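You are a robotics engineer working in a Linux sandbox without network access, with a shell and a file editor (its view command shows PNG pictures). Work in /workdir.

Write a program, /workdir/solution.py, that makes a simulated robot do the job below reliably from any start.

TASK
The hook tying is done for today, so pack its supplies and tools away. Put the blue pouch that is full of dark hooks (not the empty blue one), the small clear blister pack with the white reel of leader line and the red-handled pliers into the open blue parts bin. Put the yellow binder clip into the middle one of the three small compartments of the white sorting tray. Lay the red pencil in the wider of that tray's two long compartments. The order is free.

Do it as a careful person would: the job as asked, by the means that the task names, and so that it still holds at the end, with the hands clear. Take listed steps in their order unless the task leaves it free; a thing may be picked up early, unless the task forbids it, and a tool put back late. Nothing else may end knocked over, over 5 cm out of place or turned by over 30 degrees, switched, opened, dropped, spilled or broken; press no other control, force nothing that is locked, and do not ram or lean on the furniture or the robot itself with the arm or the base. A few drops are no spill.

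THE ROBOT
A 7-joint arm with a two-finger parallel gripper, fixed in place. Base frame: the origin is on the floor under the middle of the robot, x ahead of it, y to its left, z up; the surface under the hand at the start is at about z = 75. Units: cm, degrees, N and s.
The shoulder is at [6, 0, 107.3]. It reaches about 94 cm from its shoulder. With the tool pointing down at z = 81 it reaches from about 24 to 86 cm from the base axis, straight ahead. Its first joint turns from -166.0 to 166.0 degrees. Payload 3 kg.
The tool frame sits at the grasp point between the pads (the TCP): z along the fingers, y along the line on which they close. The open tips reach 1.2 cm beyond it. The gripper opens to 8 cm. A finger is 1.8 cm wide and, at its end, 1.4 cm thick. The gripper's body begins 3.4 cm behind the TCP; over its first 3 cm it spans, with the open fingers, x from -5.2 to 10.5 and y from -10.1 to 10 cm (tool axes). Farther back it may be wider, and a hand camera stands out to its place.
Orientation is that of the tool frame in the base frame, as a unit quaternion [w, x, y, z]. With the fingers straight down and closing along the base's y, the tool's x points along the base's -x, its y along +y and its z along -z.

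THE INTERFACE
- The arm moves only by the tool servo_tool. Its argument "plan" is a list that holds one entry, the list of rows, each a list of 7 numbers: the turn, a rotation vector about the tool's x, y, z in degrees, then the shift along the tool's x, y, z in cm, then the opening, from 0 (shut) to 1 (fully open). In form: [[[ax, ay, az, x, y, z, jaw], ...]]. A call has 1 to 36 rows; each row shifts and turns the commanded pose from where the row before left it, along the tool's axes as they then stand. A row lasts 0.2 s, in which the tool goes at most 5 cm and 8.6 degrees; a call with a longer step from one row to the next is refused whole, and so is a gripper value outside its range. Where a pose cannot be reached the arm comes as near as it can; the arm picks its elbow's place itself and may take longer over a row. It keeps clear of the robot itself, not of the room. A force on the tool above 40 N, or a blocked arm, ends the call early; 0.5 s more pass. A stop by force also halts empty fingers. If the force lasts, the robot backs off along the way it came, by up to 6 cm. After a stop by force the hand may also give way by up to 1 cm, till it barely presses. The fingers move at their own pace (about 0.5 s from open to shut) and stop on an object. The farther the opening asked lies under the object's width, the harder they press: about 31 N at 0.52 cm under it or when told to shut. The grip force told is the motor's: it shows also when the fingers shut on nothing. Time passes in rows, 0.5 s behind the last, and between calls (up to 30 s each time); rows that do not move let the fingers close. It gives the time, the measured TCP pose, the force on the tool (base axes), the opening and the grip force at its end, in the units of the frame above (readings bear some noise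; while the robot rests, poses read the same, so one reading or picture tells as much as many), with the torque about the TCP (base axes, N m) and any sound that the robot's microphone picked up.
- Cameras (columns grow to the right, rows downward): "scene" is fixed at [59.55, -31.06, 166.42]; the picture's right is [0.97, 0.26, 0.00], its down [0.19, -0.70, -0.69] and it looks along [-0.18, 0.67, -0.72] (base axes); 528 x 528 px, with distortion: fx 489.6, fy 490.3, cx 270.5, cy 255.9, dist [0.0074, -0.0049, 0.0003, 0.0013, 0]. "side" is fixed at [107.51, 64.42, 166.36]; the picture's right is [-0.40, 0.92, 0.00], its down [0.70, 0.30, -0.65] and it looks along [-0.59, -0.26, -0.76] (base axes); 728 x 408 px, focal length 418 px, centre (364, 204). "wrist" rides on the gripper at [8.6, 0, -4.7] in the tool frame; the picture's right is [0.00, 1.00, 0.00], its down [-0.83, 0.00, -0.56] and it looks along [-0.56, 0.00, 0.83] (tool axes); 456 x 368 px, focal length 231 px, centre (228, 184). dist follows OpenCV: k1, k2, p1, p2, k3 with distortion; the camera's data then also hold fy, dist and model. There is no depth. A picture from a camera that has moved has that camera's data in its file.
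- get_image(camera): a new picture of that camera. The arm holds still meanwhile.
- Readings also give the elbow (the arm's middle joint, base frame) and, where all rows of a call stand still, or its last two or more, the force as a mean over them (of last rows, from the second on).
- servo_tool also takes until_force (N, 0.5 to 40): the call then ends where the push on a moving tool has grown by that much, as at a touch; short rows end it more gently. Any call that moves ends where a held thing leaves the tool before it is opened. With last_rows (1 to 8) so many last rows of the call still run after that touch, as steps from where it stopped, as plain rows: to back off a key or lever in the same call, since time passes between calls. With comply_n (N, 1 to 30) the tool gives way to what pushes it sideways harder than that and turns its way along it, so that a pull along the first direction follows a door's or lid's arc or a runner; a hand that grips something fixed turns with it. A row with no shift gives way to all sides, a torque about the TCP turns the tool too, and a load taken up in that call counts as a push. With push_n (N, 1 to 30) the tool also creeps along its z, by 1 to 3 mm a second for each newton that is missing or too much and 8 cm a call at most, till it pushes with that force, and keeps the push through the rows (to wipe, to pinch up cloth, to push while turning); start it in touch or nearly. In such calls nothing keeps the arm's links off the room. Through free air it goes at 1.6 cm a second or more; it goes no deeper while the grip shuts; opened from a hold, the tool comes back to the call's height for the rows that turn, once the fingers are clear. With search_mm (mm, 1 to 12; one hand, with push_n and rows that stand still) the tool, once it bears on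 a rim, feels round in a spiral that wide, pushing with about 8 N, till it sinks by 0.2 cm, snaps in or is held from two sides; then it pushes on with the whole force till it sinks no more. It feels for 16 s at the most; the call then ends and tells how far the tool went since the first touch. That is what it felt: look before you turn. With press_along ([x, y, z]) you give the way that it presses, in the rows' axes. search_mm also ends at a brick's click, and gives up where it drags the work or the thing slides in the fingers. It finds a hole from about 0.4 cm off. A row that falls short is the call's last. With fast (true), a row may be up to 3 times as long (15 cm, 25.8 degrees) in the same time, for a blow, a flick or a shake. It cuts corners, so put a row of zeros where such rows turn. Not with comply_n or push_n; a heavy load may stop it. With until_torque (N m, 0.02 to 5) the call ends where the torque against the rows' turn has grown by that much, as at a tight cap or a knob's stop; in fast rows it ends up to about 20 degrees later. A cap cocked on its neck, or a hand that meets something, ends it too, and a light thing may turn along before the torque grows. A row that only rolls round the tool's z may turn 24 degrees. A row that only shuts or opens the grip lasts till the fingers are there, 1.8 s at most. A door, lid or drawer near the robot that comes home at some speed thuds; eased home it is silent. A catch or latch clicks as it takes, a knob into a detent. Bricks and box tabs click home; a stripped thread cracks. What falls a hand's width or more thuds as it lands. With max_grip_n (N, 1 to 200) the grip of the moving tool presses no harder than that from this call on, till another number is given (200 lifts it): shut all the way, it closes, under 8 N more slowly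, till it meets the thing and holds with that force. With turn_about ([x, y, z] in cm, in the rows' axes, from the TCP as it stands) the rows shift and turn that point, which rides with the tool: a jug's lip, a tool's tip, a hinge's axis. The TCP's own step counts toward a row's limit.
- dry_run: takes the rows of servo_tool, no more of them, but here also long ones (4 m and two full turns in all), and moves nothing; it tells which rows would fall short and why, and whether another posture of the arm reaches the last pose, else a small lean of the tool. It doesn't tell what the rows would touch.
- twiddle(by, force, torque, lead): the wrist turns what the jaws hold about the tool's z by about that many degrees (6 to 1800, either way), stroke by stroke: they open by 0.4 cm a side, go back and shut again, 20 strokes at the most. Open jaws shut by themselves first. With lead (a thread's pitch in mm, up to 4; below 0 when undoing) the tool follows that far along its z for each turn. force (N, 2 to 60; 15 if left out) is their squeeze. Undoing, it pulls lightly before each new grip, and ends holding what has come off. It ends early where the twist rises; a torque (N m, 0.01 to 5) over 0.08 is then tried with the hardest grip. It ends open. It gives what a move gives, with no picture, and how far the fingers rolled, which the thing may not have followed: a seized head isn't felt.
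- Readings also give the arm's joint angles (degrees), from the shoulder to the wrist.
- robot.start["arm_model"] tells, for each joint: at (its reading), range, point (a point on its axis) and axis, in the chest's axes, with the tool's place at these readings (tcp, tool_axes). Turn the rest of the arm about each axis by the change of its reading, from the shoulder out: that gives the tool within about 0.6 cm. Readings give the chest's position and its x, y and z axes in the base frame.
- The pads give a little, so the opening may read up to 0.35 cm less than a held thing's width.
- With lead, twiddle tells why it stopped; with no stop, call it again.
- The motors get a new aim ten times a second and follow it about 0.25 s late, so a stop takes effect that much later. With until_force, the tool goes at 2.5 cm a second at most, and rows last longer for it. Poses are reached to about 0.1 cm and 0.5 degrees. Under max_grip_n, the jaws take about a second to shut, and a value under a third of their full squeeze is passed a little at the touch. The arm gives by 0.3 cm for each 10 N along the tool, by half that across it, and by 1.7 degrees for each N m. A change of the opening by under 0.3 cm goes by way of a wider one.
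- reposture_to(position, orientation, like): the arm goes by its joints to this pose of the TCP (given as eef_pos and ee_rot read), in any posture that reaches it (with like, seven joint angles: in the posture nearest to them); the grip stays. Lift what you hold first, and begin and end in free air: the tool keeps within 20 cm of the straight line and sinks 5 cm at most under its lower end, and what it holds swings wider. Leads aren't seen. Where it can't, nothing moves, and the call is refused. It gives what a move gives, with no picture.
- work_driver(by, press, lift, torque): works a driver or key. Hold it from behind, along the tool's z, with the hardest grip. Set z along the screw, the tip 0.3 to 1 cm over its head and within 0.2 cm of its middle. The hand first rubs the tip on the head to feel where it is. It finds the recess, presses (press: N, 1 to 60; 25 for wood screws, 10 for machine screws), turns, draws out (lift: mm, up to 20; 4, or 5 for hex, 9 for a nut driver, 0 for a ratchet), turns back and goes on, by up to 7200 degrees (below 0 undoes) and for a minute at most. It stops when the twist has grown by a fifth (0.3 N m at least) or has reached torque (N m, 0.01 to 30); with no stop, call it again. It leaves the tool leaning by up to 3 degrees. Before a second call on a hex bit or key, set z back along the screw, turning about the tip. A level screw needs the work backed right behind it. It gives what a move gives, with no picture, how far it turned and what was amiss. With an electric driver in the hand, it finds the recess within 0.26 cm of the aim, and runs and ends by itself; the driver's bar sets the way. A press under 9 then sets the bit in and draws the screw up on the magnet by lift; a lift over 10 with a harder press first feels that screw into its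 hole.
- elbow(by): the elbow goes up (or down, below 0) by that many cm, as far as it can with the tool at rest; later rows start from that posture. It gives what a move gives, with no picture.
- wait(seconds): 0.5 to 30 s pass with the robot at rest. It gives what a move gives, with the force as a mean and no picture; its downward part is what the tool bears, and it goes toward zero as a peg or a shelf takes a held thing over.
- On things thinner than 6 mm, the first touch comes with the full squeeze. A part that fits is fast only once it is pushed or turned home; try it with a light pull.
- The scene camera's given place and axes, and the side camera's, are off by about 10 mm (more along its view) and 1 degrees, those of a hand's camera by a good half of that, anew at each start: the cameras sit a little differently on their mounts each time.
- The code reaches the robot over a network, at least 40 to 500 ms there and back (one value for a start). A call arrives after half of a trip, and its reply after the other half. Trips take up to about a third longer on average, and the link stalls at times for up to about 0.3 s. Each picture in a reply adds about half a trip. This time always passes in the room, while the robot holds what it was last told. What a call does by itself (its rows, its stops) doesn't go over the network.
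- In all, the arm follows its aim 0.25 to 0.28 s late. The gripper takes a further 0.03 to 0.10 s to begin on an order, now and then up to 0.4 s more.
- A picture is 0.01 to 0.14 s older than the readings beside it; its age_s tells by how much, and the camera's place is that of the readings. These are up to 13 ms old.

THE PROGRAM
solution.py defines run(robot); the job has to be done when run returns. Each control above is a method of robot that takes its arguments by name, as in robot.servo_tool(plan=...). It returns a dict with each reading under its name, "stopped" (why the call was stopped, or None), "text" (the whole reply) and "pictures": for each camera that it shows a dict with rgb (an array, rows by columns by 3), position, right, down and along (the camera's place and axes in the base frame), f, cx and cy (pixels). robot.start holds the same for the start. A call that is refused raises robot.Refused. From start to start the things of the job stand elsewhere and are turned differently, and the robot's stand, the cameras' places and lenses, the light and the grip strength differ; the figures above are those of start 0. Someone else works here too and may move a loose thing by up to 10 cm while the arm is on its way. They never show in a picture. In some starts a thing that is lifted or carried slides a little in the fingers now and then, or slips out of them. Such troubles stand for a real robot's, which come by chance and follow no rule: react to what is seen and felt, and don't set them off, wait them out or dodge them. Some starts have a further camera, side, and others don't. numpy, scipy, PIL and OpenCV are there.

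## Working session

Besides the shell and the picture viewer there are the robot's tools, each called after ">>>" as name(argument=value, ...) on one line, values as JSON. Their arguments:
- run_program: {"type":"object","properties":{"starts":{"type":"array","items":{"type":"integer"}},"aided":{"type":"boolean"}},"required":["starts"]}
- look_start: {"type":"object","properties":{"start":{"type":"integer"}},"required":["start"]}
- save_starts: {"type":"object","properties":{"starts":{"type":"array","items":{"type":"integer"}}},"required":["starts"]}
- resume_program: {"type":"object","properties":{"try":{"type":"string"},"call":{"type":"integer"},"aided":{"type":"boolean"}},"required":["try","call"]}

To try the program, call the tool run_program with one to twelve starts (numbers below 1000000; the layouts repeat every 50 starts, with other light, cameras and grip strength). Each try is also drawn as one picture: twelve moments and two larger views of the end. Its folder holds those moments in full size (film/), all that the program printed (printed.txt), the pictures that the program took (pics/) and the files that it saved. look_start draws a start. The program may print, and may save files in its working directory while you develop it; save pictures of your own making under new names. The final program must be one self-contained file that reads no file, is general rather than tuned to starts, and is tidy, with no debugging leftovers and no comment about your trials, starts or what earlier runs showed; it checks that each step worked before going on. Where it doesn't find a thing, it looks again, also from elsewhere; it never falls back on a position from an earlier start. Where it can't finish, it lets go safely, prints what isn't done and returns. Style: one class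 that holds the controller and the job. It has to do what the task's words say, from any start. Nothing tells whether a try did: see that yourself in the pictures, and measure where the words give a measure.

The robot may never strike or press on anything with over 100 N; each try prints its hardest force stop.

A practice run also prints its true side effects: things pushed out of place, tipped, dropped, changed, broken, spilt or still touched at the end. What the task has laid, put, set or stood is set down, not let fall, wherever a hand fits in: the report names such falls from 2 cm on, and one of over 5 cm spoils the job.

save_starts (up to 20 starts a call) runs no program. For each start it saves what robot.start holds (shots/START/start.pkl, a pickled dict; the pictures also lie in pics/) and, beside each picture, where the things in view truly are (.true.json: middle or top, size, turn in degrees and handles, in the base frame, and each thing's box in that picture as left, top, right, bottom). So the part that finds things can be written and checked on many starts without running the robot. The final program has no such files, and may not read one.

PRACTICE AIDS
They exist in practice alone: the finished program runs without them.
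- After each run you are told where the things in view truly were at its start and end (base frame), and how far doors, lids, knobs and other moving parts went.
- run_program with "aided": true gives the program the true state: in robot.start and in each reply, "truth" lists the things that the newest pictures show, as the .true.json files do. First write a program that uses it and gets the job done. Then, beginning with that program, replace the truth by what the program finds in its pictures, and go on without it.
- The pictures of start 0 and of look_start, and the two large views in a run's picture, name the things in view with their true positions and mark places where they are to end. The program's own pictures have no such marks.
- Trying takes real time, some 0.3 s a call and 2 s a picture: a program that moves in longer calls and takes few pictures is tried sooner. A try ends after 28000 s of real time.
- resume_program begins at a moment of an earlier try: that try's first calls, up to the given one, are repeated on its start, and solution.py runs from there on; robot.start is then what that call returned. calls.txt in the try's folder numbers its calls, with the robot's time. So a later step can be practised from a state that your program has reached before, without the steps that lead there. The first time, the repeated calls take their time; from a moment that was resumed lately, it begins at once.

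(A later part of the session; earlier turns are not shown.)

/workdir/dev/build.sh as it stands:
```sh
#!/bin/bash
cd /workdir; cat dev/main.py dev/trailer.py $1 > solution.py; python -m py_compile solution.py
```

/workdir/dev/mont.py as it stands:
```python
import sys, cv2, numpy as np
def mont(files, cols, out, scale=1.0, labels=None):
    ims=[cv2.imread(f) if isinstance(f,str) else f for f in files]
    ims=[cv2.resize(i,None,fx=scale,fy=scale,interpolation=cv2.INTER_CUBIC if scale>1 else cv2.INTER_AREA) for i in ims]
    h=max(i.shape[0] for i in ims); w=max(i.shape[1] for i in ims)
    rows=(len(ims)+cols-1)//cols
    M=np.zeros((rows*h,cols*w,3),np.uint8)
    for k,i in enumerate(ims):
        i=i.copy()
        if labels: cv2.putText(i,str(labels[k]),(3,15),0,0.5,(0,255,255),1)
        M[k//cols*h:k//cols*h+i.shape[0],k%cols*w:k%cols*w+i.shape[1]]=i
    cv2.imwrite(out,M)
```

View /workdir/runs/047_start37/film.png

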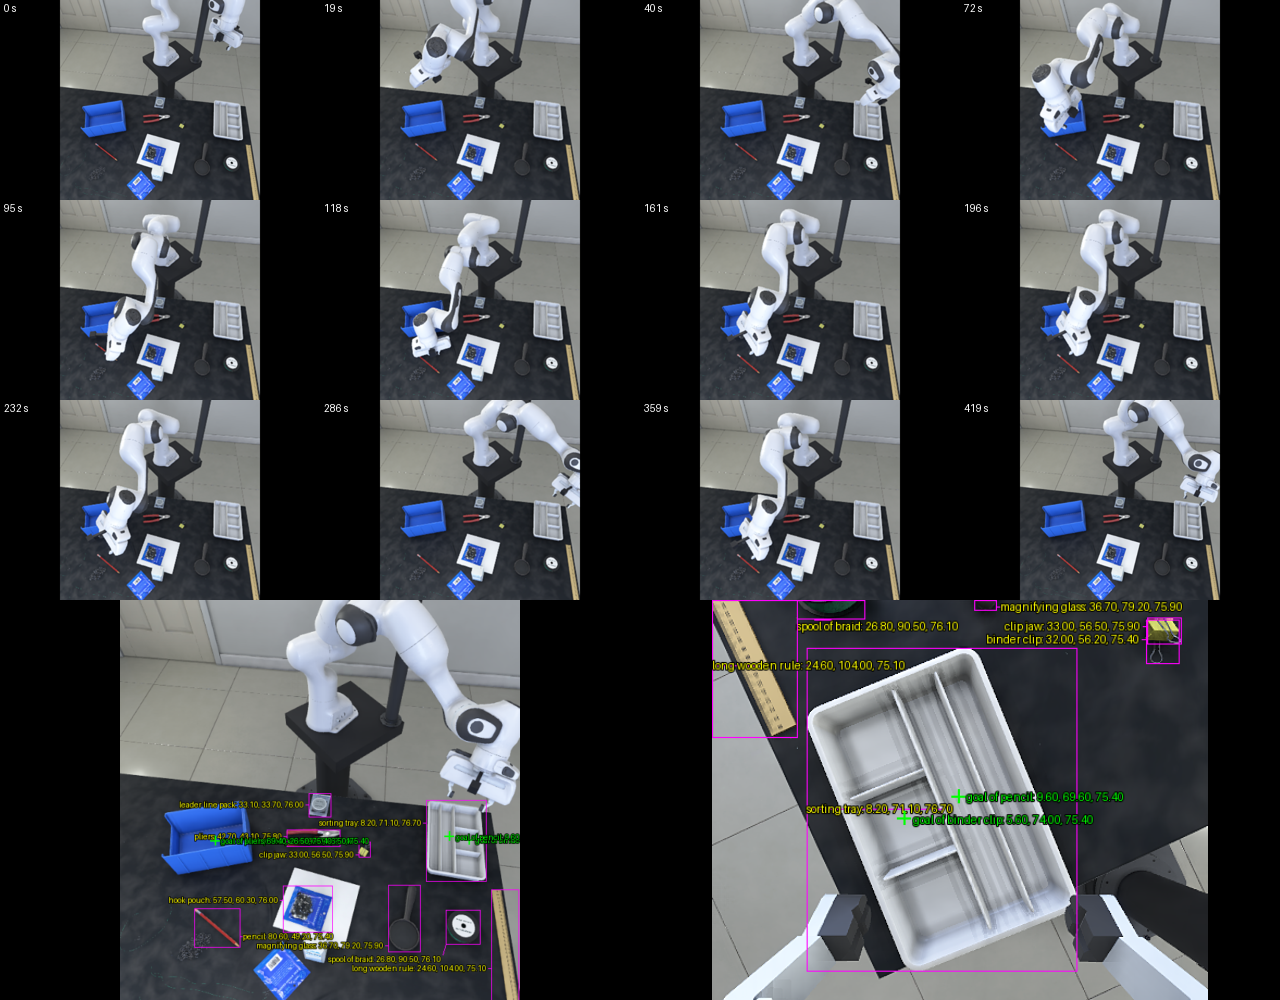

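```bash
cd /workdir; sed -n 34,64p runs/047_start37/trace.txt | cut -c1-200; cat dev/sv2.py; cat dev/hard.py; python dev/sv2.py 3 1 047_start37:17 047_start37:18 047_start37:20 047_start37:21
```

```text
> find(pencil)
  #35 t95 p[75.19, 46.89, 92.14] g7.98 F[-0.2, 0.0, 0.6] T[-0.01, -0.04, -0.02] q[45, 63, -12, 46, -24, 61, -97]  
  match(pencil,V17,[ 79.05  44.43  75.   108.  ],14) = (0.57,[ 79.05  40.6   75.   108.68])
find = True
> choose_grip(pencil)
> push_free(pencil)
  choose_push(pencil) = ([74.88 46.91 76.56],R,8.00,[-2.84 -0.96  0.  ])
  #37 t105 p[75.05, 47.09, 85.6] g7.98 F[1.6, 0.5, -0.3] T[0.0, 0.0, 0.01] q[32, 66, 1, 48, 10, 53, -42]  
  #39 t108 p[75.0, 46.86, 79.89] g7.98 F[1.1, 0.0, 0.3] T[0.01, -0.03, -0.03] q[32, 73, 1, 44, 9, 50, -43]  
  #40 t111 p[75.0, 46.92, 76.54] g7.98 F[0.2, -0.3, 0.4] T[0.03, 0.0, -0.02] q[32, 79, 1, 38, 9, 51, -42]  
  #41 t112 p[75.0, 46.92, 76.54] g7.01 F[0.1, 0.0, -0.5] T[-0.01, 0.0, -0.03] q[32, 79, 1, 38, 9, 51, -42]  
  #42 t114 p[75.0, 46.92, 76.54] g6.01 F[0.3, 0.9, -0.5] T[0.01, 0.01, 0.03] q[32, 79, 1, 38, 9, 51, -42]  
  #43 t115 p[74.99, 46.92, 76.54] g5.00 F[-0.5, 0.2, -0.4] T[0.02, 0.03, 0.01] q[32, 79, 1, 38, 9, 51, -42]  
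  #44 t116 p[74.99, 46.92, 76.54] g4.00 F[0.8, 0.6, -0.6] T[0.02, -0.01, -0.04] q[32, 79, 1, 38, 9, 51, -42]  
  #45 t117 p[74.99, 46.92, 76.54] g3.01 F[-0.3, -0.4, 0.1] T[-0.02, -0.01, 0.0] q[32, 79, 1, 38, 9, 51, -42]  
  #46 t118 p[74.99, 46.92, 76.54] g2.00 F[0.3, -0.5, 0.1] T[-0.01, 0.02, 0.02] q[32, 79, 1, 38, 9, 51, -42]  
  #47 t120 p[75.0, 46.92, 76.54] g2.00 F[0.0, -0.1, -0.9] T[0.03, 0.01, 0.05] q[32, 79, 1, 38, 9, 51, -42]  
  #48 t122 p[75.03, 46.92, 78.45] g2.00 F[0.2, 0.2, -0.1] T[0.01, -0.03, 0.01] q[32, 75, 1, 41, 9, 50, -42]  
> recover(pencil)
  #49 t124 p[74.87, 47.06, 84.46] g2.00 F[0.5, -0.3, 1.0] T[0.0, 0.02, 0.0] q[33, 67, -1, 48, 12, 52, -43]  
> find(tray)
  #50 t128 p[12.58, 72.97, 95.36] g8.04 F[-0.2, -0.3, 0.8] T[0.03, -0.05, 0.0] q[73, 58, 6, 46, 22, 94, 56]  
  match(tray,V19,[  8.22  71.18  75.   222.12],14) = (1.00,[  8.23  71.25  75.   222.09])
find = True
> find(pencil)
  #52 t134 p[74.23, 42.87, 92.04] g8.04 F[-0.4, 0.1, 0.6] T[0.01, 0.01, 0.02] q[43, 56, -8, 58, -30, 62, -87]  
  match(pencil,V20,[ 77.63  40.12  75.   108.68],14) = (1.05,[ 81.15  47.72  75.   106.06])
  #54 t138 p[78.11, 45.6, 96.62] g8.04 F[0.3, 0.8, -0.4] T[-0.02, -0.01, 0.0] q[30, 59, 8, 46, -22, 57, -136]  
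  match(pencil,V21,[ 81.15  47.72  75.   106.06],14) = (1.14,[ 80.52  49.61  75.   106.76])
find = True
> choose_grip(pencil)
import sys,glob,pickle,cv2,numpy as np; sys.path.insert(0,'/workdir/dev')
from mont import mont
# sv2.py cols scale run:idx,idx run:idx ...
ims=[];labs=[]
for a in sys.argv[3:]:
    r,ii=a.split(':'); L=pickle.load(open('/workdir/runs/'+r+'/log.pkl','rb'))
    for k in [k for a in ii.split(',') for k in (range(int(a.split('-')[0]),int(a.split('-')[1])+1) if '-' in a else [int(a)]) if k<len(L)]:
        ims.append(cv2.resize(L[k]['pic']['rgb'][...,::-1].copy(),(456,368))); labs.append(r.replace('start','')+' V%d'%k)
mont(ims,int(sys.argv[1]),'/workdir/dev/a.png',scale=float(sys.argv[2]),labels=labs)
from off import *
import re,glob
def layout(run,name='pencil'):
    r='/workdir/runs/'+run; tr=open(r+'/trace.txt').read(); i=tr.find('> choose_grip('+name)
    v,pose=re.findall(r'match\('+name+r',V(\d+).*\[([^\]]*)\]\)\n',tr[:i])[-1]; v=int(v); L=pickle.load(open(r+'/log.pkl','rb'))
    P=Packer(); P.where=dict(L[v]['where']); P.where[name]=np.array(pose.split(),float); P.mount=L[v]['mount']; P.close_view=mkview(P,L[v]); P.packed=set(list(GOALS)[:list(GOALS).index(name)])
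    m=re.search(r'find_tall_things.*= (.*)',tr).group(1)
    for a,b in re.findall(r'\(\[([^\]]*)\],\(([^)]*)\)\)',m): P.tall.append((np.array(a.split(),float),tuple(float(x) for x in b.split(','))))
    return P
HARD=['029_start30','029_start20','029_start17','029_start31','029_start24','026_start78','022_start26']
```

View /workdir/dev/a.png

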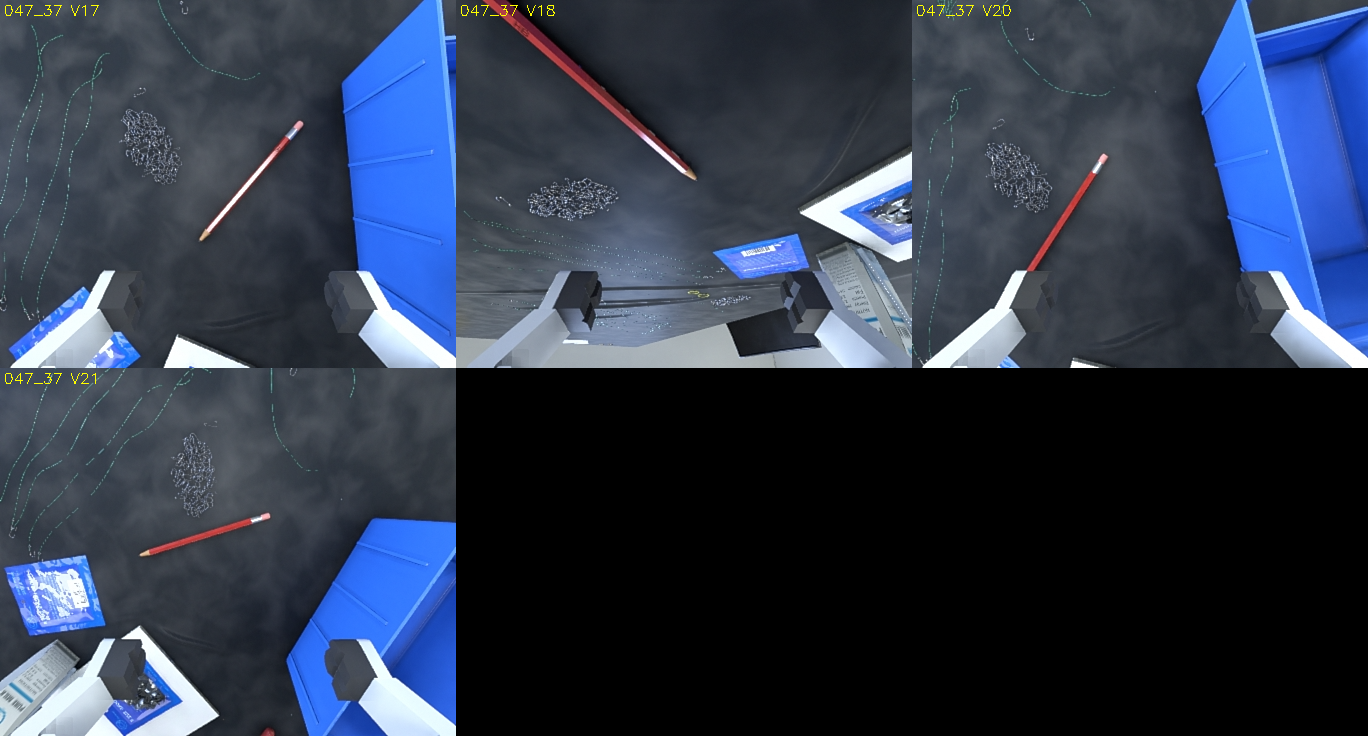

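```bash
cd /workdir; python - <<'E'
import pickle
L=pickle.load(open('runs/047_start37/log.pkl','rb'))
for k in (14,15,16,17,18,19,20,21,22,23):
    t=L[k]['truth']
    print(k,L[k]['tag'],[ (x.get('name'),x.get('middle'),x.get('turn')) for x in (t or []) if 'pencil' in str(x.get('name'))])
print(L[17]['truth'][:1])
E
```

```text
14 #30 [('pencil', None, None)]
15 #32 [('pencil', None, None)]
16 #34 [('pencil', None, None)]
17 #36 [('pencil', None, None)]
18 #38 [('pencil', None, None)]
19 #51 [('pencil', None, None)]
20 #53 [('pencil', None, None)]
21 #55 [('pencil', None, None)]
22 #58 [('pencil', None, None)]
23 #60 [('pencil', None, None)]
[{'name': 'hook pouch', 'centre': [57.5, 60.3, 76.0], 'corners': [[58.6, 68.0, 76.1], [50.0, 62.2, 76.1], [56.4, 52.8, 76.1], [64.9, 58.6, 76.1]], 'top_z': 76.5}]
```

```bash
cd /workdir; python - <<'E'
import pickle
L=pickle.load(open('runs/047_start37/log.pkl','rb'))
for k in (14,15,16,17,18,19,20,21,22,23):
    t=L[k]['truth']
    print(k,L[k]['tag'],[x for x in (t or []) if 'pencil' in str(x.get('name'))])
E
```

```text
14 #30 [{'name': 'pencil', 'centre': [78.5, 42.5, 75.4], 'size': [17.2, 0.8, 0.8], 'yaw': 108.0, 'tilt': 0, 'foot_top_z': [75.0, 75.8]}]
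15 #32 [{'name': 'pencil', 'centre': [78.5, 42.5, 75.4], 'size': [17.2, 0.8, 0.8], 'yaw': 108.0, 'tilt': 0, 'foot_top_z': [75.0, 75.8]}]
16 #34 [{'name': 'pencil', 'centre': [78.5, 42.5, 75.4], 'size': [17.2, 0.8, 0.8], 'yaw': 108.0, 'tilt': 0, 'foot_top_z': [75.0, 75.8]}]
17 #36 [{'name': 'pencil', 'centre': [78.5, 42.5, 75.4], 'size': [17.2, 0.8, 0.8], 'yaw': 108.0, 'tilt': 0, 'foot_top_z': [75.0, 75.8]}]
18 #38 [{'name': 'pencil', 'centre': [78.5, 42.5, 75.4], 'size': [17.2, 0.8, 0.8], 'yaw': 108.0, 'tilt': 0, 'foot_top_z': [75.0, 75.8]}]
19 #51 [{'name': 'pencil', 'centre': [80.6, 49.2, 75.4], 'size': [17.2, 0.8, 0.8], 'yaw': 107.0, 'tilt': 90, 'foot_top_z': [75.0, 75.8]}]
20 #53 [{'name': 'pencil', 'centre': [80.6, 49.2, 75.4], 'size': [17.2, 0.8, 0.8], 'yaw': 107.0, 'tilt': 90, 'foot_top_z': [75.0, 75.8]}]
21 #55 [{'name': 'pencil', 'centre': [80.6, 49.2, 75.4], 'size': [17.2, 0.8, 0.8], 'yaw': 107.0, 'tilt': 90, 'foot_top_z': [75.0, 75.8]}]
22 #58 [{'name': 'pencil', 'centre': [80.6, 49.2, 75.4], 'size': [17.2, 0.8, 0.8], 'yaw': 107.0, 'tilt': 90, 'foot_top_z': [75.0, 75.8]}]
23 #60 [{'name': 'pencil', 'centre': [80.6, 49.2, 75.4], 'size': [17.2, 0.8, 0.8], 'yaw': 107.0, 'tilt': 90, 'foot_top_z': [75.0, 75.8]}]
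```

```bash
cd /workdir; python - <<'E'
import pickle,glob,numpy as np
for r in sorted(glob.glob('runs/04*_start37')+glob.glob('runs/04*_start87')+glob.glob('runs/04*_start137')):
    try: L=pickle.load(open(r+'/log.pkl','rb'))
    except Exception as e: print(r,'nolog'); continue
    s=[];last=None
    for k,l in enumerate(L):
        for x in (l['truth'] or []):
            if x['name']=='pencil':
                c=np.array(x['centre'][:2]+[x['yaw']])
                if last is None or np.abs(c-last).max()>0.3: s.append('V%d%s %s'%(k,l['tag'],c)); last=c
    print(r,' | '.join(s))
E
ls runs/047_start37/film
```

```text
runs/041_start37 nolog
runs/042_start137 V0#2 [ 78.5  42.4 108. ] | V41#125 [ 77.6  42.9 125. ] | V44#142 [ 76.9  42.7 137. ] | V48#158 [  10.1   70.2 -138. ]
runs/042_start37 V0#3 [ 78.5  42.5 108. ] | V41#129 [ 77.   43.1 119. ] | V44#146 [ 76.  43. 128.] | V48#161 [  10.2   70.4 -137. ]
runs/042_start87 V0#2 [ 78.5  42.4 108. ] | V41#129 [ 77.5  42.8 123. ] | V44#146 [ 77.2  43.3 140. ] | V48#162 [  10.3   70.6 -138. ]
runs/046_start37 V0#3 [ 78.5  42.5 108. ] | V19#52 [ 77.6  42.3 132. ] | V22#64 [ 77.   41.7 134. ] | V26#80 [  10.4   70.1 -138. ]
runs/046_start87 V0#2 [ 78.5  42.4 108. ] | V19#55 [ 69.8  45.1 112. ] | V24#72 [  10.    69.9 -138. ]
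runs/047_start137 V0#2 [ 78.5  42.4 108. ] | V19#50 [ 79.1  43.5 142. ] | V23#65 [  10.    69.7 -140. ]
runs/047_start37 V0#3 [ 78.5  42.5 108. ] | V19#51 [ 80.6  49.2 107. ]
00_0s.png
01_19s.png
02_40s.png
03_72s.png
04_95s.png
05_118s.png
06_161s.png
07_196s.png
08_232s.png
09_286s.png
10_359s.png
11_419s.png
```

```bash
cd /workdir; python - <<'E'
import cv2,numpy as np,pickle,glob
ims=[cv2.imread('runs/047_start37/film/'+f) for f in ('04_95s.png','05_118s.png','06_161s.png')]
print([i.shape for i in ims])
cv2.imwrite('dev/a.png',np.hstack([cv2.resize(i[230:480,20:270],None,fx=2,fy=2) for i in ims]))
for r in sorted(glob.glob('runs/04[2-7]_start37')+glob.glob('runs/04*_start87')+glob.glob('runs/04*_start137')):
    L=pickle.load(open(r+'/log.pkl','rb'))
    s=[];last=None
    for k,l in enumerate(L):
        for x in (l['truth'] or []):
            if x['name']=='pencil':
                c=np.array(x['centre'][:2]+[x['yaw'],x['tilt']])
                if last is None or np.abs(c-last).max()>0.3: s.append('V%d %s'%(k,c)); last=c
    print(r,' | '.join(s))
E
grep -A16 -m1 choose_push runs/046_start87/trace.txt | cut -c1-150;  grep -A16 -m1 choose_push runs/047_start137/trace.txt | cut -c1-150
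```

```text
[(400, 640, 3), (400, 640, 3), (400, 640, 3)]
runs/042_start137 V0 [ 78.5  42.4 108.    0. ] | V41 [ 77.6  42.9 125.   18. ] | V44 [ 76.9  42.7 137.  162. ] | V48 [  10.1   70.2 -138.   156. ] | V49 [  10.    70.1 -138.   162. ]
runs/042_start37 V0 [ 78.5  42.5 108.    0. ] | V41 [ 77.   43.1 119.   18. ] | V44 [ 76.  43. 128.  72.] | V48 [  10.2   70.4 -137.    60. ] | V49 [  10.1   70.3 -137.    54. ]
runs/042_start87 V0 [ 78.5  42.4 108.    0. ] | V41 [ 77.5  42.8 123.  126. ] | V44 [ 77.2  43.3 140.  126. ] | V48 [  10.3   70.6 -138.   147. ] | V49 [  10.3   70.5 -138.   144. ]
runs/046_start37 V0 [ 78.5  42.5 108.    0. ] | V19 [ 77.6  42.3 132.  144. ] | V22 [ 77.   41.7 134.  144. ] | V26 [  10.4   70.1 -138.   149. ] | V27 [  10.2   70.2 -138.   162. ]
runs/046_start87 V0 [ 78.5  42.4 108.    0. ] | V19 [ 69.8  45.1 112.   90. ] | V24 [  10.    69.9 -138.    98. ] | V25 [   9.9   69.9 -138.    86. ]
runs/047_start137 V0 [ 78.5  42.4 108.    0. ] | V19 [ 79.1  43.5 142.   94. ] | V23 [  10.    69.7 -140.    89. ] | V24 [   9.9   69.7 -140.    94. ]
runs/047_start37 V0 [ 78.5  42.5 108.    0. ] | V19 [ 80.6  49.2 107.   90. ]
  choose_push(pencil) = ([73.43 50.17 76.64],R,8.00,[-4.76 -1.52  0.  ])
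  #40 t112 p[73.52, 50.1, 85.54] g8.00 F[-0.2, 0.5, 0.1] T[0.02, -0.02, -0.02] q[27, 64, 12, 55, 10, 44, -55]  
  #42 t114 p[73.55, 50.1, 79.91] g8.00 F[0.5, 0.0, -0.5] T[0.02, -0.02, -0.03] q[27, 71, 12, 50, 10, 42, -56]  
  #43 t118 p[73.55, 50.13, 76.96] g8.00 F[0.3, -0.3, 0.1] T[0.02, 0.0, 0.03] q[28, 76, 12, 46, 10, 42, -56] stopped in row 14: the force on the tool c
  #44 t120 p[73.6, 50.11, 76.49] g7.99 F[0.0, -1.5, 4.9] T[-0.04, 0.08, 0.02] q[28, 77, 12, 44, 10, 42, -56]  
  #45 t121 p[73.57, 50.13, 76.49] g7.06 F[-0.6, -1.1, 3.6] T[0.0, 0.03, 0.0] q[28, 77, 12, 44, 10, 42, -56]  
  #46 t123 p[73.58, 50.13, 76.49] g6.06 F[-2.0, -0.7, 3.6] T[-0.03, -0.01, -0.01] q[28, 77, 12, 44, 10, 42, -56]  
  #47 t124 p[73.56, 50.14, 76.49] g5.07 F[-0.4, -1.1, 4.2] T[-0.03, 0.03, -0.02] q[28, 77, 12, 44, 10, 42, -56]  
  #48 t125 p[73.57, 50.14, 76.49] g3.98 F[-1.0, -0.8, 4.6] T[0.0, 0.06, -0.02] q[28, 77, 12, 44, 10, 42, -56]  
  #49 t126 p[73.56, 50.14, 76.49] g3.03 F[-2.0, -1.0, 4.8] T[-0.03, 0.03, 0.0] q[28, 77, 12, 44, 10, 42, -56]  
  #50 t128 p[73.56, 50.14, 76.49] g2.09 F[-1.6, -0.5, 4.7] T[-0.02, 0.06, -0.01] q[28, 77, 12, 44, 10, 42, -56]  
  #51 t130 p[71.8, 49.65, 76.51] g2.01 F[1.5, 1.9, 3.4] T[0.02, 0.08, -0.04] q[27, 70, 13, 58, 10, 35, -57]  
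  #52 t132 p[71.63, 49.53, 78.35] g2.01 F[0.3, -0.2, -0.6] T[-0.02, 0.01, 0.01] q[26, 67, 13, 61, 10, 35, -57]  
> recover(pencil)
  #53 t134 p[71.73, 49.52, 84.33] g2.01 F[-0.2, -0.8, -0.6] T[-0.04, 0.0, -0.01] q[26, 60, 13, 64, 10, 38, -55]  
> find(tray)
  #54 t139 p[12.61, 72.75, 94.99] g7.95 F[0.0, 0.4, 0.3] T[0.01, 0.01, 0.02] q[71, 58, 12, 47, 17, 92, 57]  
  choose_push(pencil) = ([73.29 50.07 76.64],R,8.00,[-4.76 -1.54  0.  ])
  #36 t91 p[73.2, 50.15, 85.62] g7.99 F[-0.4, 0.1, 0.3] T[-0.02, -0.03, 0.02] q[27, 63, 11, 56, 12, 44, -56]  
  #38 t93 p[73.21, 50.11, 79.98] g7.99 F[0.6, -0.6, 0.5] T[-0.02, -0.04, -0.01] q[28, 70, 11, 52, 11, 41, -57]  
  #39 t97 p[73.26, 50.06, 76.61] g7.99 F[0.9, -0.4, -0.3] T[-0.01, 0.0, 0.0] q[28, 75, 12, 47, 11, 41, -58]  
  #40 t98 p[73.26, 50.07, 76.61] g7.01 F[-0.3, 1.4, -0.1] T[0.03, 0.02, -0.03] q[28, 75, 12, 47, 11, 41, -58]  
  #41 t99 p[73.25, 50.07, 76.6] g5.98 F[0.0, 0.1, 0.0] T[0.01, 0.04, 0.02] q[28, 75, 12, 47, 11, 41, -58]  
  #42 t100 p[73.26, 50.07, 76.6] g4.99 F[-0.2, -0.6, 0.1] T[-0.01, -0.01, -0.02] q[28, 75, 12, 47, 11, 41, -58]  
  #43 t101 p[73.26, 50.06, 76.6] g3.97 F[-0.4, -0.3, -0.5] T[0.01, -0.02, 0.02] q[28, 75, 12, 47, 11, 41, -58]  
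  #44 t102 p[73.26, 50.07, 76.6] g3.01 F[-0.3, 0.3, 0.2] T[0.01, -0.01, 0.0] q[28, 75, 12, 47, 11, 41, -58]  
  #45 t103 p[73.26, 50.07, 76.6] g2.00 F[-0.3, -0.5, -0.4] T[0.0, 0.0, 0.01] q[28, 75, 12, 47, 11, 41, -58]  
  #46 t106 p[71.34, 49.45, 76.66] g2.00 F[-0.5, -0.5, 0.4] T[-0.03, 0.0, 0.01] q[28, 69, 10, 60, 15, 35, -60]  
  #47 t107 p[71.33, 49.45, 78.53] g2.00 F[-0.6, -0.3, -0.2] T[0.0, -0.02, -0.01] q[28, 66, 10, 62, 15, 35, -60]  
> recover(pencil)
  #48 t109 p[71.36, 49.45, 84.64] g2.00 F[1.2, -0.6, -0.3] T[-0.03, 0.02, 0.01] q[28, 59, 10, 66, 15, 38, -58]  
> find(tray)
  #49 t114 p[12.38, 72.45, 95.34] g8.01 F[0.2, -0.4, 0.0] T[0.0, 0.0, 0.03] q[72, 56, 10, 50, 20, 91, 56]  
  match(tray,V19,[  8.15  71.06  75.   222.14],14) = (1.00,[  8.12  71.02  75.   222.13])
```

View /workdir/dev/a.png

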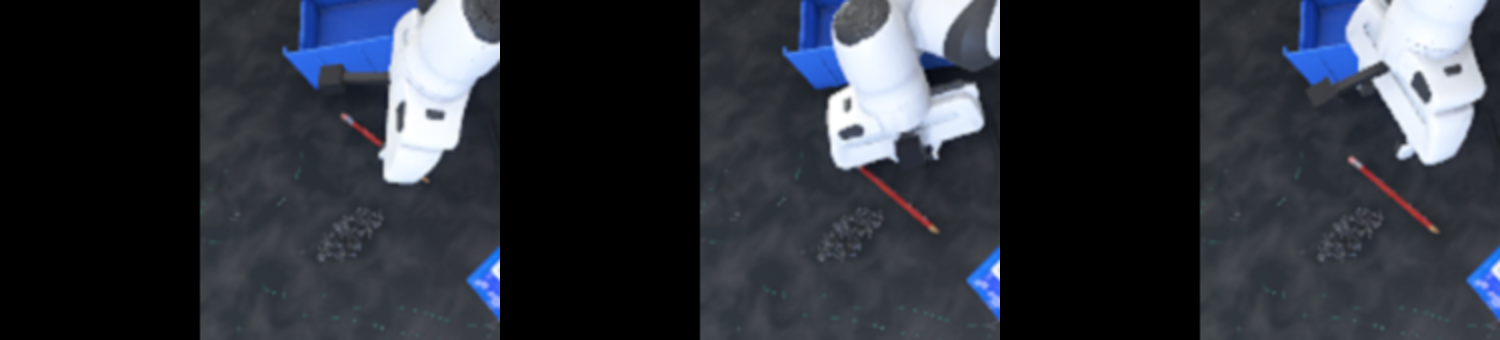

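```bash
cd /workdir; dev/build.sh; tail -3 solution.py
```

```text
TRACE_PRE = ['push_free', 'find', 'pick', 'deliver', 'recover', 'lies_in_place', 'survey', 'sweep', 'choose_grip']
TRACE = ['rim_in_view', 'fit_bin', 'choose_push', 'match', 'find_tall_things', 'choose_place', 'shows_inside']
def MAIN(P): P.do_job()
```

>>> run_program(starts=[250,251,252,254,255,257,258,260,262,265,267,268], aided=true)

```text
start 250: the program ran to its end; ended at 418 s after 165 calls; force stops 0; side effects: none; picture: runs/048_start250/film.png
truly, at the start (base frame, cm): hook pouch middle [57.5, 60.3, 76.0]; blue bin top [63.8, 23.5, 75.4], turned -102.0 degrees; leader line pack middle [33.5, 56.1, 76.0], turned 123.0 degrees; binder clip middle [49.0, 44.8, 75.4], turned -18.0 degrees; rig tray top [13.8, 64.0, 75.4], turned 119.0 degrees; pliers middle [41.5, 37.7, 75.8], turned -79.0 degrees; pencil middle [81.4, 34.4, 75.4], turned 126.0 degrees; rig tray top [8.6, 61.2, 75.4], turned 119.0 degrees; sorting tray middle [10.5, 62.2, 76.7], turned 119.0 degrees
truly, at the end (base frame, cm): hook pouch middle [62.3, 24.0, 79.9]; blue bin top [63.8, 23.5, 75.4], turned -102.0 degrees; leader line pack middle [60.8, 22.2, 77.8], turned -11.0 degrees; binder clip middle [14.0, 64.2, 75.8], turned -62.0 degrees; rig tray top [13.9, 64.1, 75.4], turned 119.0 degrees; pliers middle [63.6, 24.1, 76.2], turned 168.0 degrees; pencil middle [8.8, 61.1, 75.8], turned 119.0 degrees; rig tray top [8.7, 61.3, 75.4], turned 119.0 degrees; sorting tray middle [10.6, 62.3, 76.7], turned 119.0 degrees; clip jaw middle [13.5, 65.1, 76.3], turned to -0.0 degrees (shut 0.0, open 24.0)
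truly, parts that move: clip jaw turns from 0 (shut) to 24 (open) degrees: -0 at the start, -0 to -0 on the way, -0 at the end
Trouble: stopped in row 8: the held thing left the tool; the commanded pose is now the measured one
Everything is put away.

start 251: the program ran to its end; ended at 379 s after 171 calls; force stops 0; side effects: none; picture: runs/048_start251/film.png
truly, at the start (base frame, cm): hook pouch middle [61.1, 56.8, 76.0]; blue bin top [80.1, 11.7, 75.4], turned 2.0 degrees; leader line pack middle [40.2, 29.1, 76.0], turned -142.0 degrees; binder clip middle [15.9, 49.8, 75.4], turned -85.0 degrees; rig tray top [21.8, 57.7, 75.4], turned -40.0 degrees; pliers middle [56.9, 20.0, 75.8], turned -102.0 degrees; pencil middle [66.5, 32.8, 75.4], turned 135.0 degrees; rig tray top [25.6, 62.2, 75.4], turned -40.0 degrees; clip jaw middle [15.8, 50.8, 75.9], turned to -0.0 degrees (shut 0.0, open 24.0)
truly, at the end (base frame, cm): hook pouch middle [79.1, 8.3, 79.8]; blue bin top [80.1, 11.7, 75.4], turned 2.0 degrees; leader line pack middle [80.0, 8.7, 77.8], turned 92.0 degrees; binder clip middle [21.8, 57.7, 75.8], turned -132.0 degrees; rig tray top [21.8, 57.7, 75.4], turned -40.0 degrees; pliers middle [79.2, 11.5, 76.2], turned -88.0 degrees; pencil middle [25.5, 62.3, 75.8], turned -40.0 degrees; rig tray top [25.6, 62.3, 75.4], turned -40.0 degrees; clip jaw middle [22.5, 58.4, 76.3], turned to -0.0 degrees (shut 0.0, open 24.0); sorting tray middle [24.2, 60.6, 76.7], turned -40.0 degrees
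truly, parts that move: clip jaw turns from 0 (shut) to 24 (open) degrees: -0 at the start, -0 to -0 on the way, -0 at the end
Trouble: stopped in row 8: the held thing left the tool; the commanded pose is now the measured one
Trouble: stopped in row 19: the held thing left the tool; the commanded pose is now the measured one
Everything is put away.

start 252: the program ran to its end; ended at 331 s after 147 calls; force stops 0; side effects: none; picture: runs/048_start252/film.png
truly, at the start (base frame, cm): hook pouch middle [54.0, 56.8, 76.0]; blue bin top [59.0, 5.5, 75.4], turned 40.0 degrees; leader line pack middle [19.5, 39.0, 76.0], turned 7.0 degrees; binder clip middle [34.8, 29.7, 75.4], turned 23.0 degrees; rig tray top [9.9, 56.4, 75.4], turned 8.0 degrees; pliers middle [47.4, 36.2, 75.8], turned 173.0 degrees; pencil middle [73.2, 20.0, 75.4], turned -109.0 degrees; rig tray top [9.1, 62.3, 75.4], turned 8.0 degrees; clip jaw middle [33.8, 29.3, 75.9], turned to -0.0 degrees (shut 0.0, open 24.0)
truly, at the end (base frame, cm): hook pouch middle [64.3, -2.3, 78.1]; leader line pack middle [60.5, 3.5, 77.8], turned -50.0 degrees; binder clip middle [10.1, 56.7, 75.8], turned 98.0 degrees; rig tray top [10.0, 56.5, 75.4], turned 8.0 degrees; pliers middle [59.8, 5.9, 76.2], turned 129.0 degrees; pencil middle [8.9, 62.0, 75.8], turned 7.0 degrees; rig tray top [9.2, 62.3, 75.4], turned 8.0 degrees; clip jaw middle [10.3, 55.7, 76.3], turned to -0.0 degrees (shut 0.0, open 24.0); sorting tray middle [9.5, 60.2, 76.7], turned 8.0 degrees
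truly, parts that move: clip jaw turns from 0 (shut) to 24 (open) degrees: -0 at the start, -0 to -0 on the way, -0 at the end
Trouble: the pliers did not stay in place
Everything is put away.

start 254: the program ran to its end; ended at 400 s after 153 calls; force stops 0; side effects: none; picture: runs/048_start254/film.png
truly, at the start (base frame, cm): hook pouch middle [57.5, 53.2, 76.0]; blue bin top [84.1, 9.0, 75.4], turned 9.0 degrees; leader line pack middle [42.4, 42.7, 76.0], turned -82.0 degrees; binder clip middle [34.0, 26.1, 75.4], turned 135.0 degrees; rig tray top [17.7, 60.5, 75.4], turned 127.0 degrees; pliers middle [54.1, 15.9, 75.8], turned -19.0 degrees; pencil middle [62.4, 37.4, 75.5], turned 57.0 degrees; rig tray top [12.9, 56.9, 75.4], turned 127.0 degrees; clip jaw middle [34.7, 25.4, 75.9], turned to -0.0 degrees (shut 0.0, open 24.0)
truly, at the end (base frame, cm): hook pouch middle [86.7, 5.9, 79.2]; blue bin top [84.1, 9.0, 75.4], turned 9.0 degrees; leader line pack middle [83.2, 6.2, 77.8], turned 99.0 degrees; binder clip middle [17.4, 60.6, 75.8], turned 125.0 degrees; rig tray top [17.6, 60.5, 75.4], turned 127.0 degrees; pliers middle [84.8, 9.1, 76.2], turned 99.0 degrees; pencil middle [13.1, 56.5, 75.8], turned 128.0 degrees; rig tray top [12.9, 56.9, 75.4], turned 127.0 degrees; sorting tray middle [14.6, 58.2, 76.7], turned 127.0 degrees; clip jaw middle [18.0, 59.7, 76.3], turned to -0.0 degrees (shut 0.0, open 24.0)
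truly, parts that move: clip jaw turns from 0 (shut) to 24 (open) degrees: -0 at the start, -0 to -0 on the way, -0 at the end
Trouble: no proper hold on the pliers
Everything is put away.

start 255: the program ran to its end; ended at 337 s after 153 calls; force stops 0; side effects: none; picture: runs/048_start255/film.png
truly, at the start (base frame, cm): hook pouch middle [54.0, 56.8, 76.0]; blue bin top [77.5, 11.2, 75.4], turned 97.0 degrees; leader line pack middle [31.5, 52.6, 76.0], turned -120.0 degrees; binder clip middle [24.3, 47.0, 75.4], turned 4.0 degrees; rig tray top [2.3, 55.9, 75.4], turned -51.0 degrees; pliers middle [35.0, 32.8, 75.8], turned -164.0 degrees; pencil middle [69.7, 49.9, 75.4], turned -146.0 degrees; rig tray top [6.9, 59.7, 75.4], turned -51.0 degrees; clip jaw middle [23.3, 47.0, 75.9], turned to -0.0 degrees (shut 0.0, open 24.0); sorting tray middle [5.3, 58.3, 76.7], turned -51.0 degrees
truly, at the end (base frame, cm): hook pouch middle [79.8, 14.3, 78.4]; blue bin top [77.5, 11.2, 75.4], turned 97.0 degrees; leader line pack middle [80.8, 10.1, 77.8], turned -172.0 degrees; rig tray top [2.3, 55.9, 75.4], turned -51.0 degrees; pliers middle [78.4, 10.8, 76.2], turned 6.0 degrees; pencil middle [7.3, 59.4, 75.8], turned 130.0 degrees; rig tray top [6.9, 59.7, 75.4], turned -51.0 degrees; clip jaw middle [2.7, 55.3, 76.3], turned to -0.0 degrees (shut 0.0, open 24.0); sorting tray middle [5.3, 58.3, 76.7], turned -51.0 degrees
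truly, parts that move: clip jaw turns from 0 (shut) to 24 (open) degrees: -0 at the start, -0 to -0 on the way, -0 at the end
Trouble: no proper hold on the pencil
Everything is put away.

start 257: the program ran to its end; ended at 389 s after 170 calls; force stops 0; side effects: none; picture: runs/048_start257/film.png
truly, at the start (base frame, cm): hook pouch middle [54.0, 56.7, 76.0]; blue bin top [57.6, 9.8, 75.4], turned -80.0 degrees; leader line pack middle [33.7, 52.0, 76.0], turned -129.0 degrees; binder clip middle [23.4, 34.2, 75.4], turned 71.0 degrees; rig tray top [12.9, 62.9, 75.4], turned 95.0 degrees; pliers middle [33.4, 32.5, 75.8], turned -115.0 degrees; pencil middle [77.4, 33.2, 75.4], turned -47.0 degrees; rig tray top [7.0, 62.4, 75.4], turned 95.0 degrees; clip jaw middle [23.0, 33.3, 75.9], turned to -0.0 degrees (shut 0.0, open 24.0); parts bin middle [57.6, 9.8, 81.2], turned -80.0 degrees
truly, at the end (base frame, cm): hook pouch middle [55.5, 9.2, 79.6]; leader line pack middle [55.4, 8.3, 77.8], turned -169.0 degrees; binder clip middle [12.9, 63.2, 75.8], turned -174.0 degrees; rig tray top [12.9, 63.0, 75.4], turned 95.0 degrees; pliers middle [57.7, 10.6, 76.2], turned -169.0 degrees; pencil middle [7.1, 63.4, 75.8], turned -85.0 degrees; rig tray top [7.0, 62.5, 75.4], turned 95.0 degrees; sorting tray middle [9.1, 62.7, 76.7], turned 95.0 degrees; clip jaw middle [13.9, 63.3, 76.3], turned to -0.0 degrees (shut 0.0, open 24.0)
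truly, parts that move: clip jaw turns from 0 (shut) to 24 (open) degrees: -0 at the start, -0 to -0 on the way, -0 at the end
Trouble: stopped in row 14: the held thing left the tool; the commanded pose is now the measured one
Trouble: the pencil did not stay in place
Everything is put away.

start 258: the program ran to its end; ended at 537 s after 230 calls; force stops 0; side effects: none; picture: runs/048_start258/film.png
truly, at the start (base frame, cm): hook pouch middle [50.5, 53.2, 76.0]; leader line pack middle [42.5, 37.8, 76.0], turned 134.0 degrees; binder clip middle [25.4, 54.6, 75.4], turned -82.0 degrees; rig tray top [2.3, 61.7, 75.4], turned -139.0 degrees; pliers middle [25.7, 32.3, 75.8], turned -134.0 degrees; pencil middle [68.9, 41.8, 75.4], turned -53.0 degrees; rig tray top [6.2, 57.2, 75.4], turned -139.0 degrees; clip jaw middle [25.3, 55.6, 75.9], turned to -0.0 degrees (shut 0.0, open 24.0)
truly, at the end (base frame, cm): hook pouch middle [53.8, 3.3, 80.5]; leader line pack middle [54.4, 2.7, 77.8], turned 15.0 degrees; binder clip middle [2.8, 61.4, 75.8], turned -50.0 degrees; rig tray top [2.6, 61.5, 75.4], turned -139.0 degrees; pliers middle [56.4, 3.9, 76.2], turned 14.0 degrees; pencil middle [7.2, 57.9, 75.8], turned 42.0 degrees; rig tray top [6.5, 57.0, 75.4], turned -139.0 degrees; sorting tray middle [5.1, 58.6, 76.7], turned -139.0 degrees; clip jaw middle [2.2, 62.1, 76.3], turned to -0.0 degrees (shut 0.0, open 24.0)
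truly, parts that move: clip jaw turns from 0 (shut) to 24 (open) degrees: -0 at the start, -0 to -0 on the way, -0 at the end
Trouble: the pliers did not stay in place
Trouble: a finger landed on something beside the pliers
Trouble: stopped in row 3: the held thing left the tool; the commanded pose is now the measured one
Trouble: stopped in row 36: the held thing left the tool; the commanded pose is now the measured one
Trouble: the pencil did not stay in place
Trouble: the pencil did not stay in place
Trouble: the pencil did not stay in place
Trouble: the pencil did not stay in place
Everything is put away.

start 260: the program ran to its end; ended at 347 s after 167 calls; force stops 0; side effects: none; picture: runs/048_start260/film.png
truly, at the start (base frame, cm): hook pouch middle [50.5, 60.3, 76.0]; blue bin top [68.7, 13.5, 75.4], turned -62.0 degrees; leader line pack middle [23.9, 52.7, 76.0], turned -90.0 degrees; rig tray top [7.1, 74.3, 75.4], turned 141.0 degrees; pliers middle [30.6, 42.1, 75.8], turned 46.0 degrees; pencil middle [67.4, 52.6, 75.4], turned -146.0 degrees; rig tray top [3.4, 69.7, 75.4], turned 141.0 degrees
truly, at the end (base frame, cm): hook pouch middle [65.8, 12.0, 80.2]; blue bin top [68.7, 13.5, 75.4], turned -62.0 degrees; leader line pack middle [67.1, 11.3, 77.8], turned -151.0 degrees; binder clip middle [7.5, 74.1, 75.8], turned 141.0 degrees; rig tray top [7.1, 74.3, 75.4], turned 141.0 degrees; pliers middle [68.3, 12.5, 76.2], turned 29.0 degrees; pencil middle [3.9, 69.1, 75.8], turned 141.0 degrees; rig tray top [3.4, 69.7, 75.4], turned 141.0 degrees; sorting tray middle [4.7, 71.3, 76.7], turned 141.0 degrees; clip jaw middle [8.2, 73.4, 76.3], turned to -0.0 degrees (shut 0.0, open 24.0)
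truly, parts that move: clip jaw turns from 0 (shut) to 24 (open) degrees: -0 at the start, -0 to -0 on the way, -0 at the end
Trouble: stopped in row 2: the held thing left the tool; the commanded pose is now the measured one
Trouble: stopped in row 17: the held thing left the tool; the commanded pose is now the measured one
Everything is put away.

start 262: the program ran to its end; ended at 367 s after 170 calls; force stops 0; side effects: none; picture: runs/048_start262/film.png
truly, at the start (base frame, cm): hook pouch middle [56.7, -54.0, 76.0]; blue bin top [13.0, -71.3, 75.4], turned 38.0 degrees; leader line pack middle [47.5, -34.6, 76.0], turned -42.0 degrees; binder clip middle [43.4, -26.1, 75.4], turned -11.0 degrees; rig tray top [64.5, -10.0, 75.4], turned 51.0 degrees; pliers middle [28.5, -45.3, 75.8], turned -50.0 degrees; pencil middle [54.8, -70.6, 75.4], turned 131.0 degrees; rig tray top [59.9, -6.3, 75.4], turned 51.0 degrees; clip jaw middle [42.4, -25.9, 75.9], turned to -0.0 degrees (shut 0.0, open 24.0)
truly, at the end (base frame, cm): hook pouch middle [14.8, -72.2, 79.5]; leader line pack middle [13.7, -74.2, 77.9], turned 129.0 degrees; binder clip middle [64.6, -10.2, 75.7], turned 50.0 degrees; rig tray top [64.5, -10.1, 75.4], turned 51.0 degrees; pliers middle [12.7, -72.1, 76.2], turned -52.0 degrees; pencil middle [60.1, -6.5, 75.8], turned 51.0 degrees; rig tray top [59.9, -6.3, 75.4], turned 51.0 degrees; sorting tray middle [61.6, -7.7, 76.7], turned 51.0 degrees; clip jaw middle [64.0, -11.0, 76.3], turned to -0.0 degrees (shut 0.0, open 24.0)
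truly, parts that move: clip jaw turns from 0 (shut) to 24 (open) degrees: -0 at the start, -0 to -0 on the way, -0 at the end
Trouble: stopped in row 10: the held thing left the tool; the commanded pose is now the measured one
Trouble: stopped in row 8: the held thing left the tool; the commanded pose is now the measured one
Everything is put away.

start 265: the program ran to its end; ended at 369 s after 143 calls; force stops 0; side effects: none; picture: runs/048_start265/film.png
truly, at the start (base frame, cm): hook pouch middle [57.5, 53.2, 76.0]; blue bin top [61.3, 10.5, 75.4], turned -109.0 degrees; leader line pack middle [27.1, 39.8, 76.0], turned 49.0 degrees; binder clip middle [36.9, 23.5, 75.4], turned -157.0 degrees; rig tray top [16.0, 57.5, 75.4], turned 140.0 degrees; pliers middle [43.0, 30.3, 75.8], turned 147.0 degrees; pencil middle [83.2, 25.8, 75.4], turned -12.0 degrees; rig tray top [12.2, 52.9, 75.4], turned 140.0 degrees; sorting tray middle [13.6, 54.6, 76.7], turned 140.0 degrees
truly, at the end (base frame, cm): hook pouch middle [57.8, 11.3, 79.5]; blue bin top [61.3, 10.5, 75.4], turned -109.0 degrees; leader line pack middle [58.8, 11.3, 77.8], turned -20.0 degrees; binder clip middle [16.0, 57.5, 75.8], turned 141.0 degrees; rig tray top [15.9, 57.5, 75.4], turned 141.0 degrees; pliers middle [59.6, 9.5, 76.2], turned -30.0 degrees; pencil middle [11.7, 53.3, 75.8], turned -39.0 degrees; rig tray top [12.2, 52.9, 75.4], turned 141.0 degrees; sorting tray middle [13.5, 54.6, 76.7], turned 141.0 degrees; clip jaw middle [16.7, 56.8, 76.3], turned to -0.0 degrees (shut 0.0, open 24.0)
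truly, parts that move: clip jaw turns from 0 (shut) to 24 (open) degrees: -0 at the start, -0 to -0 on the way, -0 at the end
Everything is put away.

start 267: the program ran to its end; ended at 10 s after 4 calls; force stops 0; side effects: none; picture: runs/048_start267/film.png
truly, at the start (base frame, cm): hook pouch middle [54.0, 63.8, 76.0]; blue bin top [54.6, 35.2, 75.4], turned 153.0 degrees; leader line pack middle [25.6, 61.4, 76.0], turned 12.0 degrees; binder clip middle [11.5, 54.9, 75.4], turned -126.0 degrees; rig tray top [2.8, 75.9, 75.4], turned -153.0 degrees; pliers middle [39.0, 42.9, 75.8], turned -123.0 degrees; pencil middle [71.6, 48.6, 75.4], turned 159.0 degrees; rig tray top [5.5, 70.7, 75.4], turned -153.0 degrees; clip jaw middle [12.1, 55.7, 75.9], turned to -0.0 degrees (shut 0.0, open 24.0)
truly, at the end (base frame, cm): hook pouch middle [54.0, 63.8, 76.0]; blue bin top [54.6, 35.2, 75.4], turned 153.0 degrees; leader line pack middle [25.6, 61.4, 76.0], turned 12.0 degrees; binder clip middle [11.5, 54.9, 75.4], turned -126.0 degrees; rig tray top [2.8, 75.9, 75.4], turned -153.0 degrees; pliers middle [39.0, 42.9, 75.8], turned -123.0 degrees; pencil middle [71.6, 48.6, 75.4], turned 159.0 degrees; rig tray top [5.5, 70.7, 75.4], turned -153.0 degrees; clip jaw middle [12.1, 55.7, 75.9], turned to -0.0 degrees (shut 0.0, open 24.0)
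truly, parts that move: clip jaw turns from 0 (shut) to 24 (open) degrees: -0 at the start, -0 to -0 on the way, -0 at the end
Trouble: the arm fell short
Trouble: the arm fell short
Not put away: pliers, pack, pouch, clip, pencil

start 268: the program ran to its end; ended at 332 s after 138 calls; force stops 0; side effects: none; picture: runs/048_start268/film.png
truly, at the start (base frame, cm): hook pouch middle [57.5, 60.3, 76.0]; blue bin top [67.0, 3.7, 75.4], turned 55.0 degrees; leader line pack middle [34.5, 32.7, 76.0], turned 155.0 degrees; binder clip middle [36.9, 64.1, 75.4], turned -13.0 degrees; rig tray top [13.5, 64.1, 75.4], turned 29.0 degrees; pliers middle [38.6, 43.9, 75.8], turned 143.0 degrees; pencil middle [64.3, 47.9, 75.6], turned -165.0 degrees; rig tray top [10.6, 69.2, 75.4], turned 29.0 degrees
truly, at the end (base frame, cm): hook pouch middle [67.0, 5.1, 79.5]; leader line pack middle [69.2, 2.0, 77.9], turned 146.0 degrees; binder clip middle [13.5, 64.0, 75.8], turned 120.0 degrees; rig tray top [13.5, 64.0, 75.4], turned 29.0 degrees; pliers middle [67.0, 2.8, 76.2], turned -34.0 degrees; pencil middle [10.8, 69.1, 75.8], turned -151.0 degrees; rig tray top [10.6, 69.2, 75.4], turned 29.0 degrees; clip jaw middle [14.0, 63.1, 76.3], turned to -0.0 degrees (shut 0.0, open 24.0); sorting tray middle [11.6, 67.4, 76.7], turned 29.0 degrees
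truly, parts that move: clip jaw turns from 0 (shut) to 24 (open) degrees: -0 at the start, -0 to -0 on the way, -0 at the end
Everything is put away.
```

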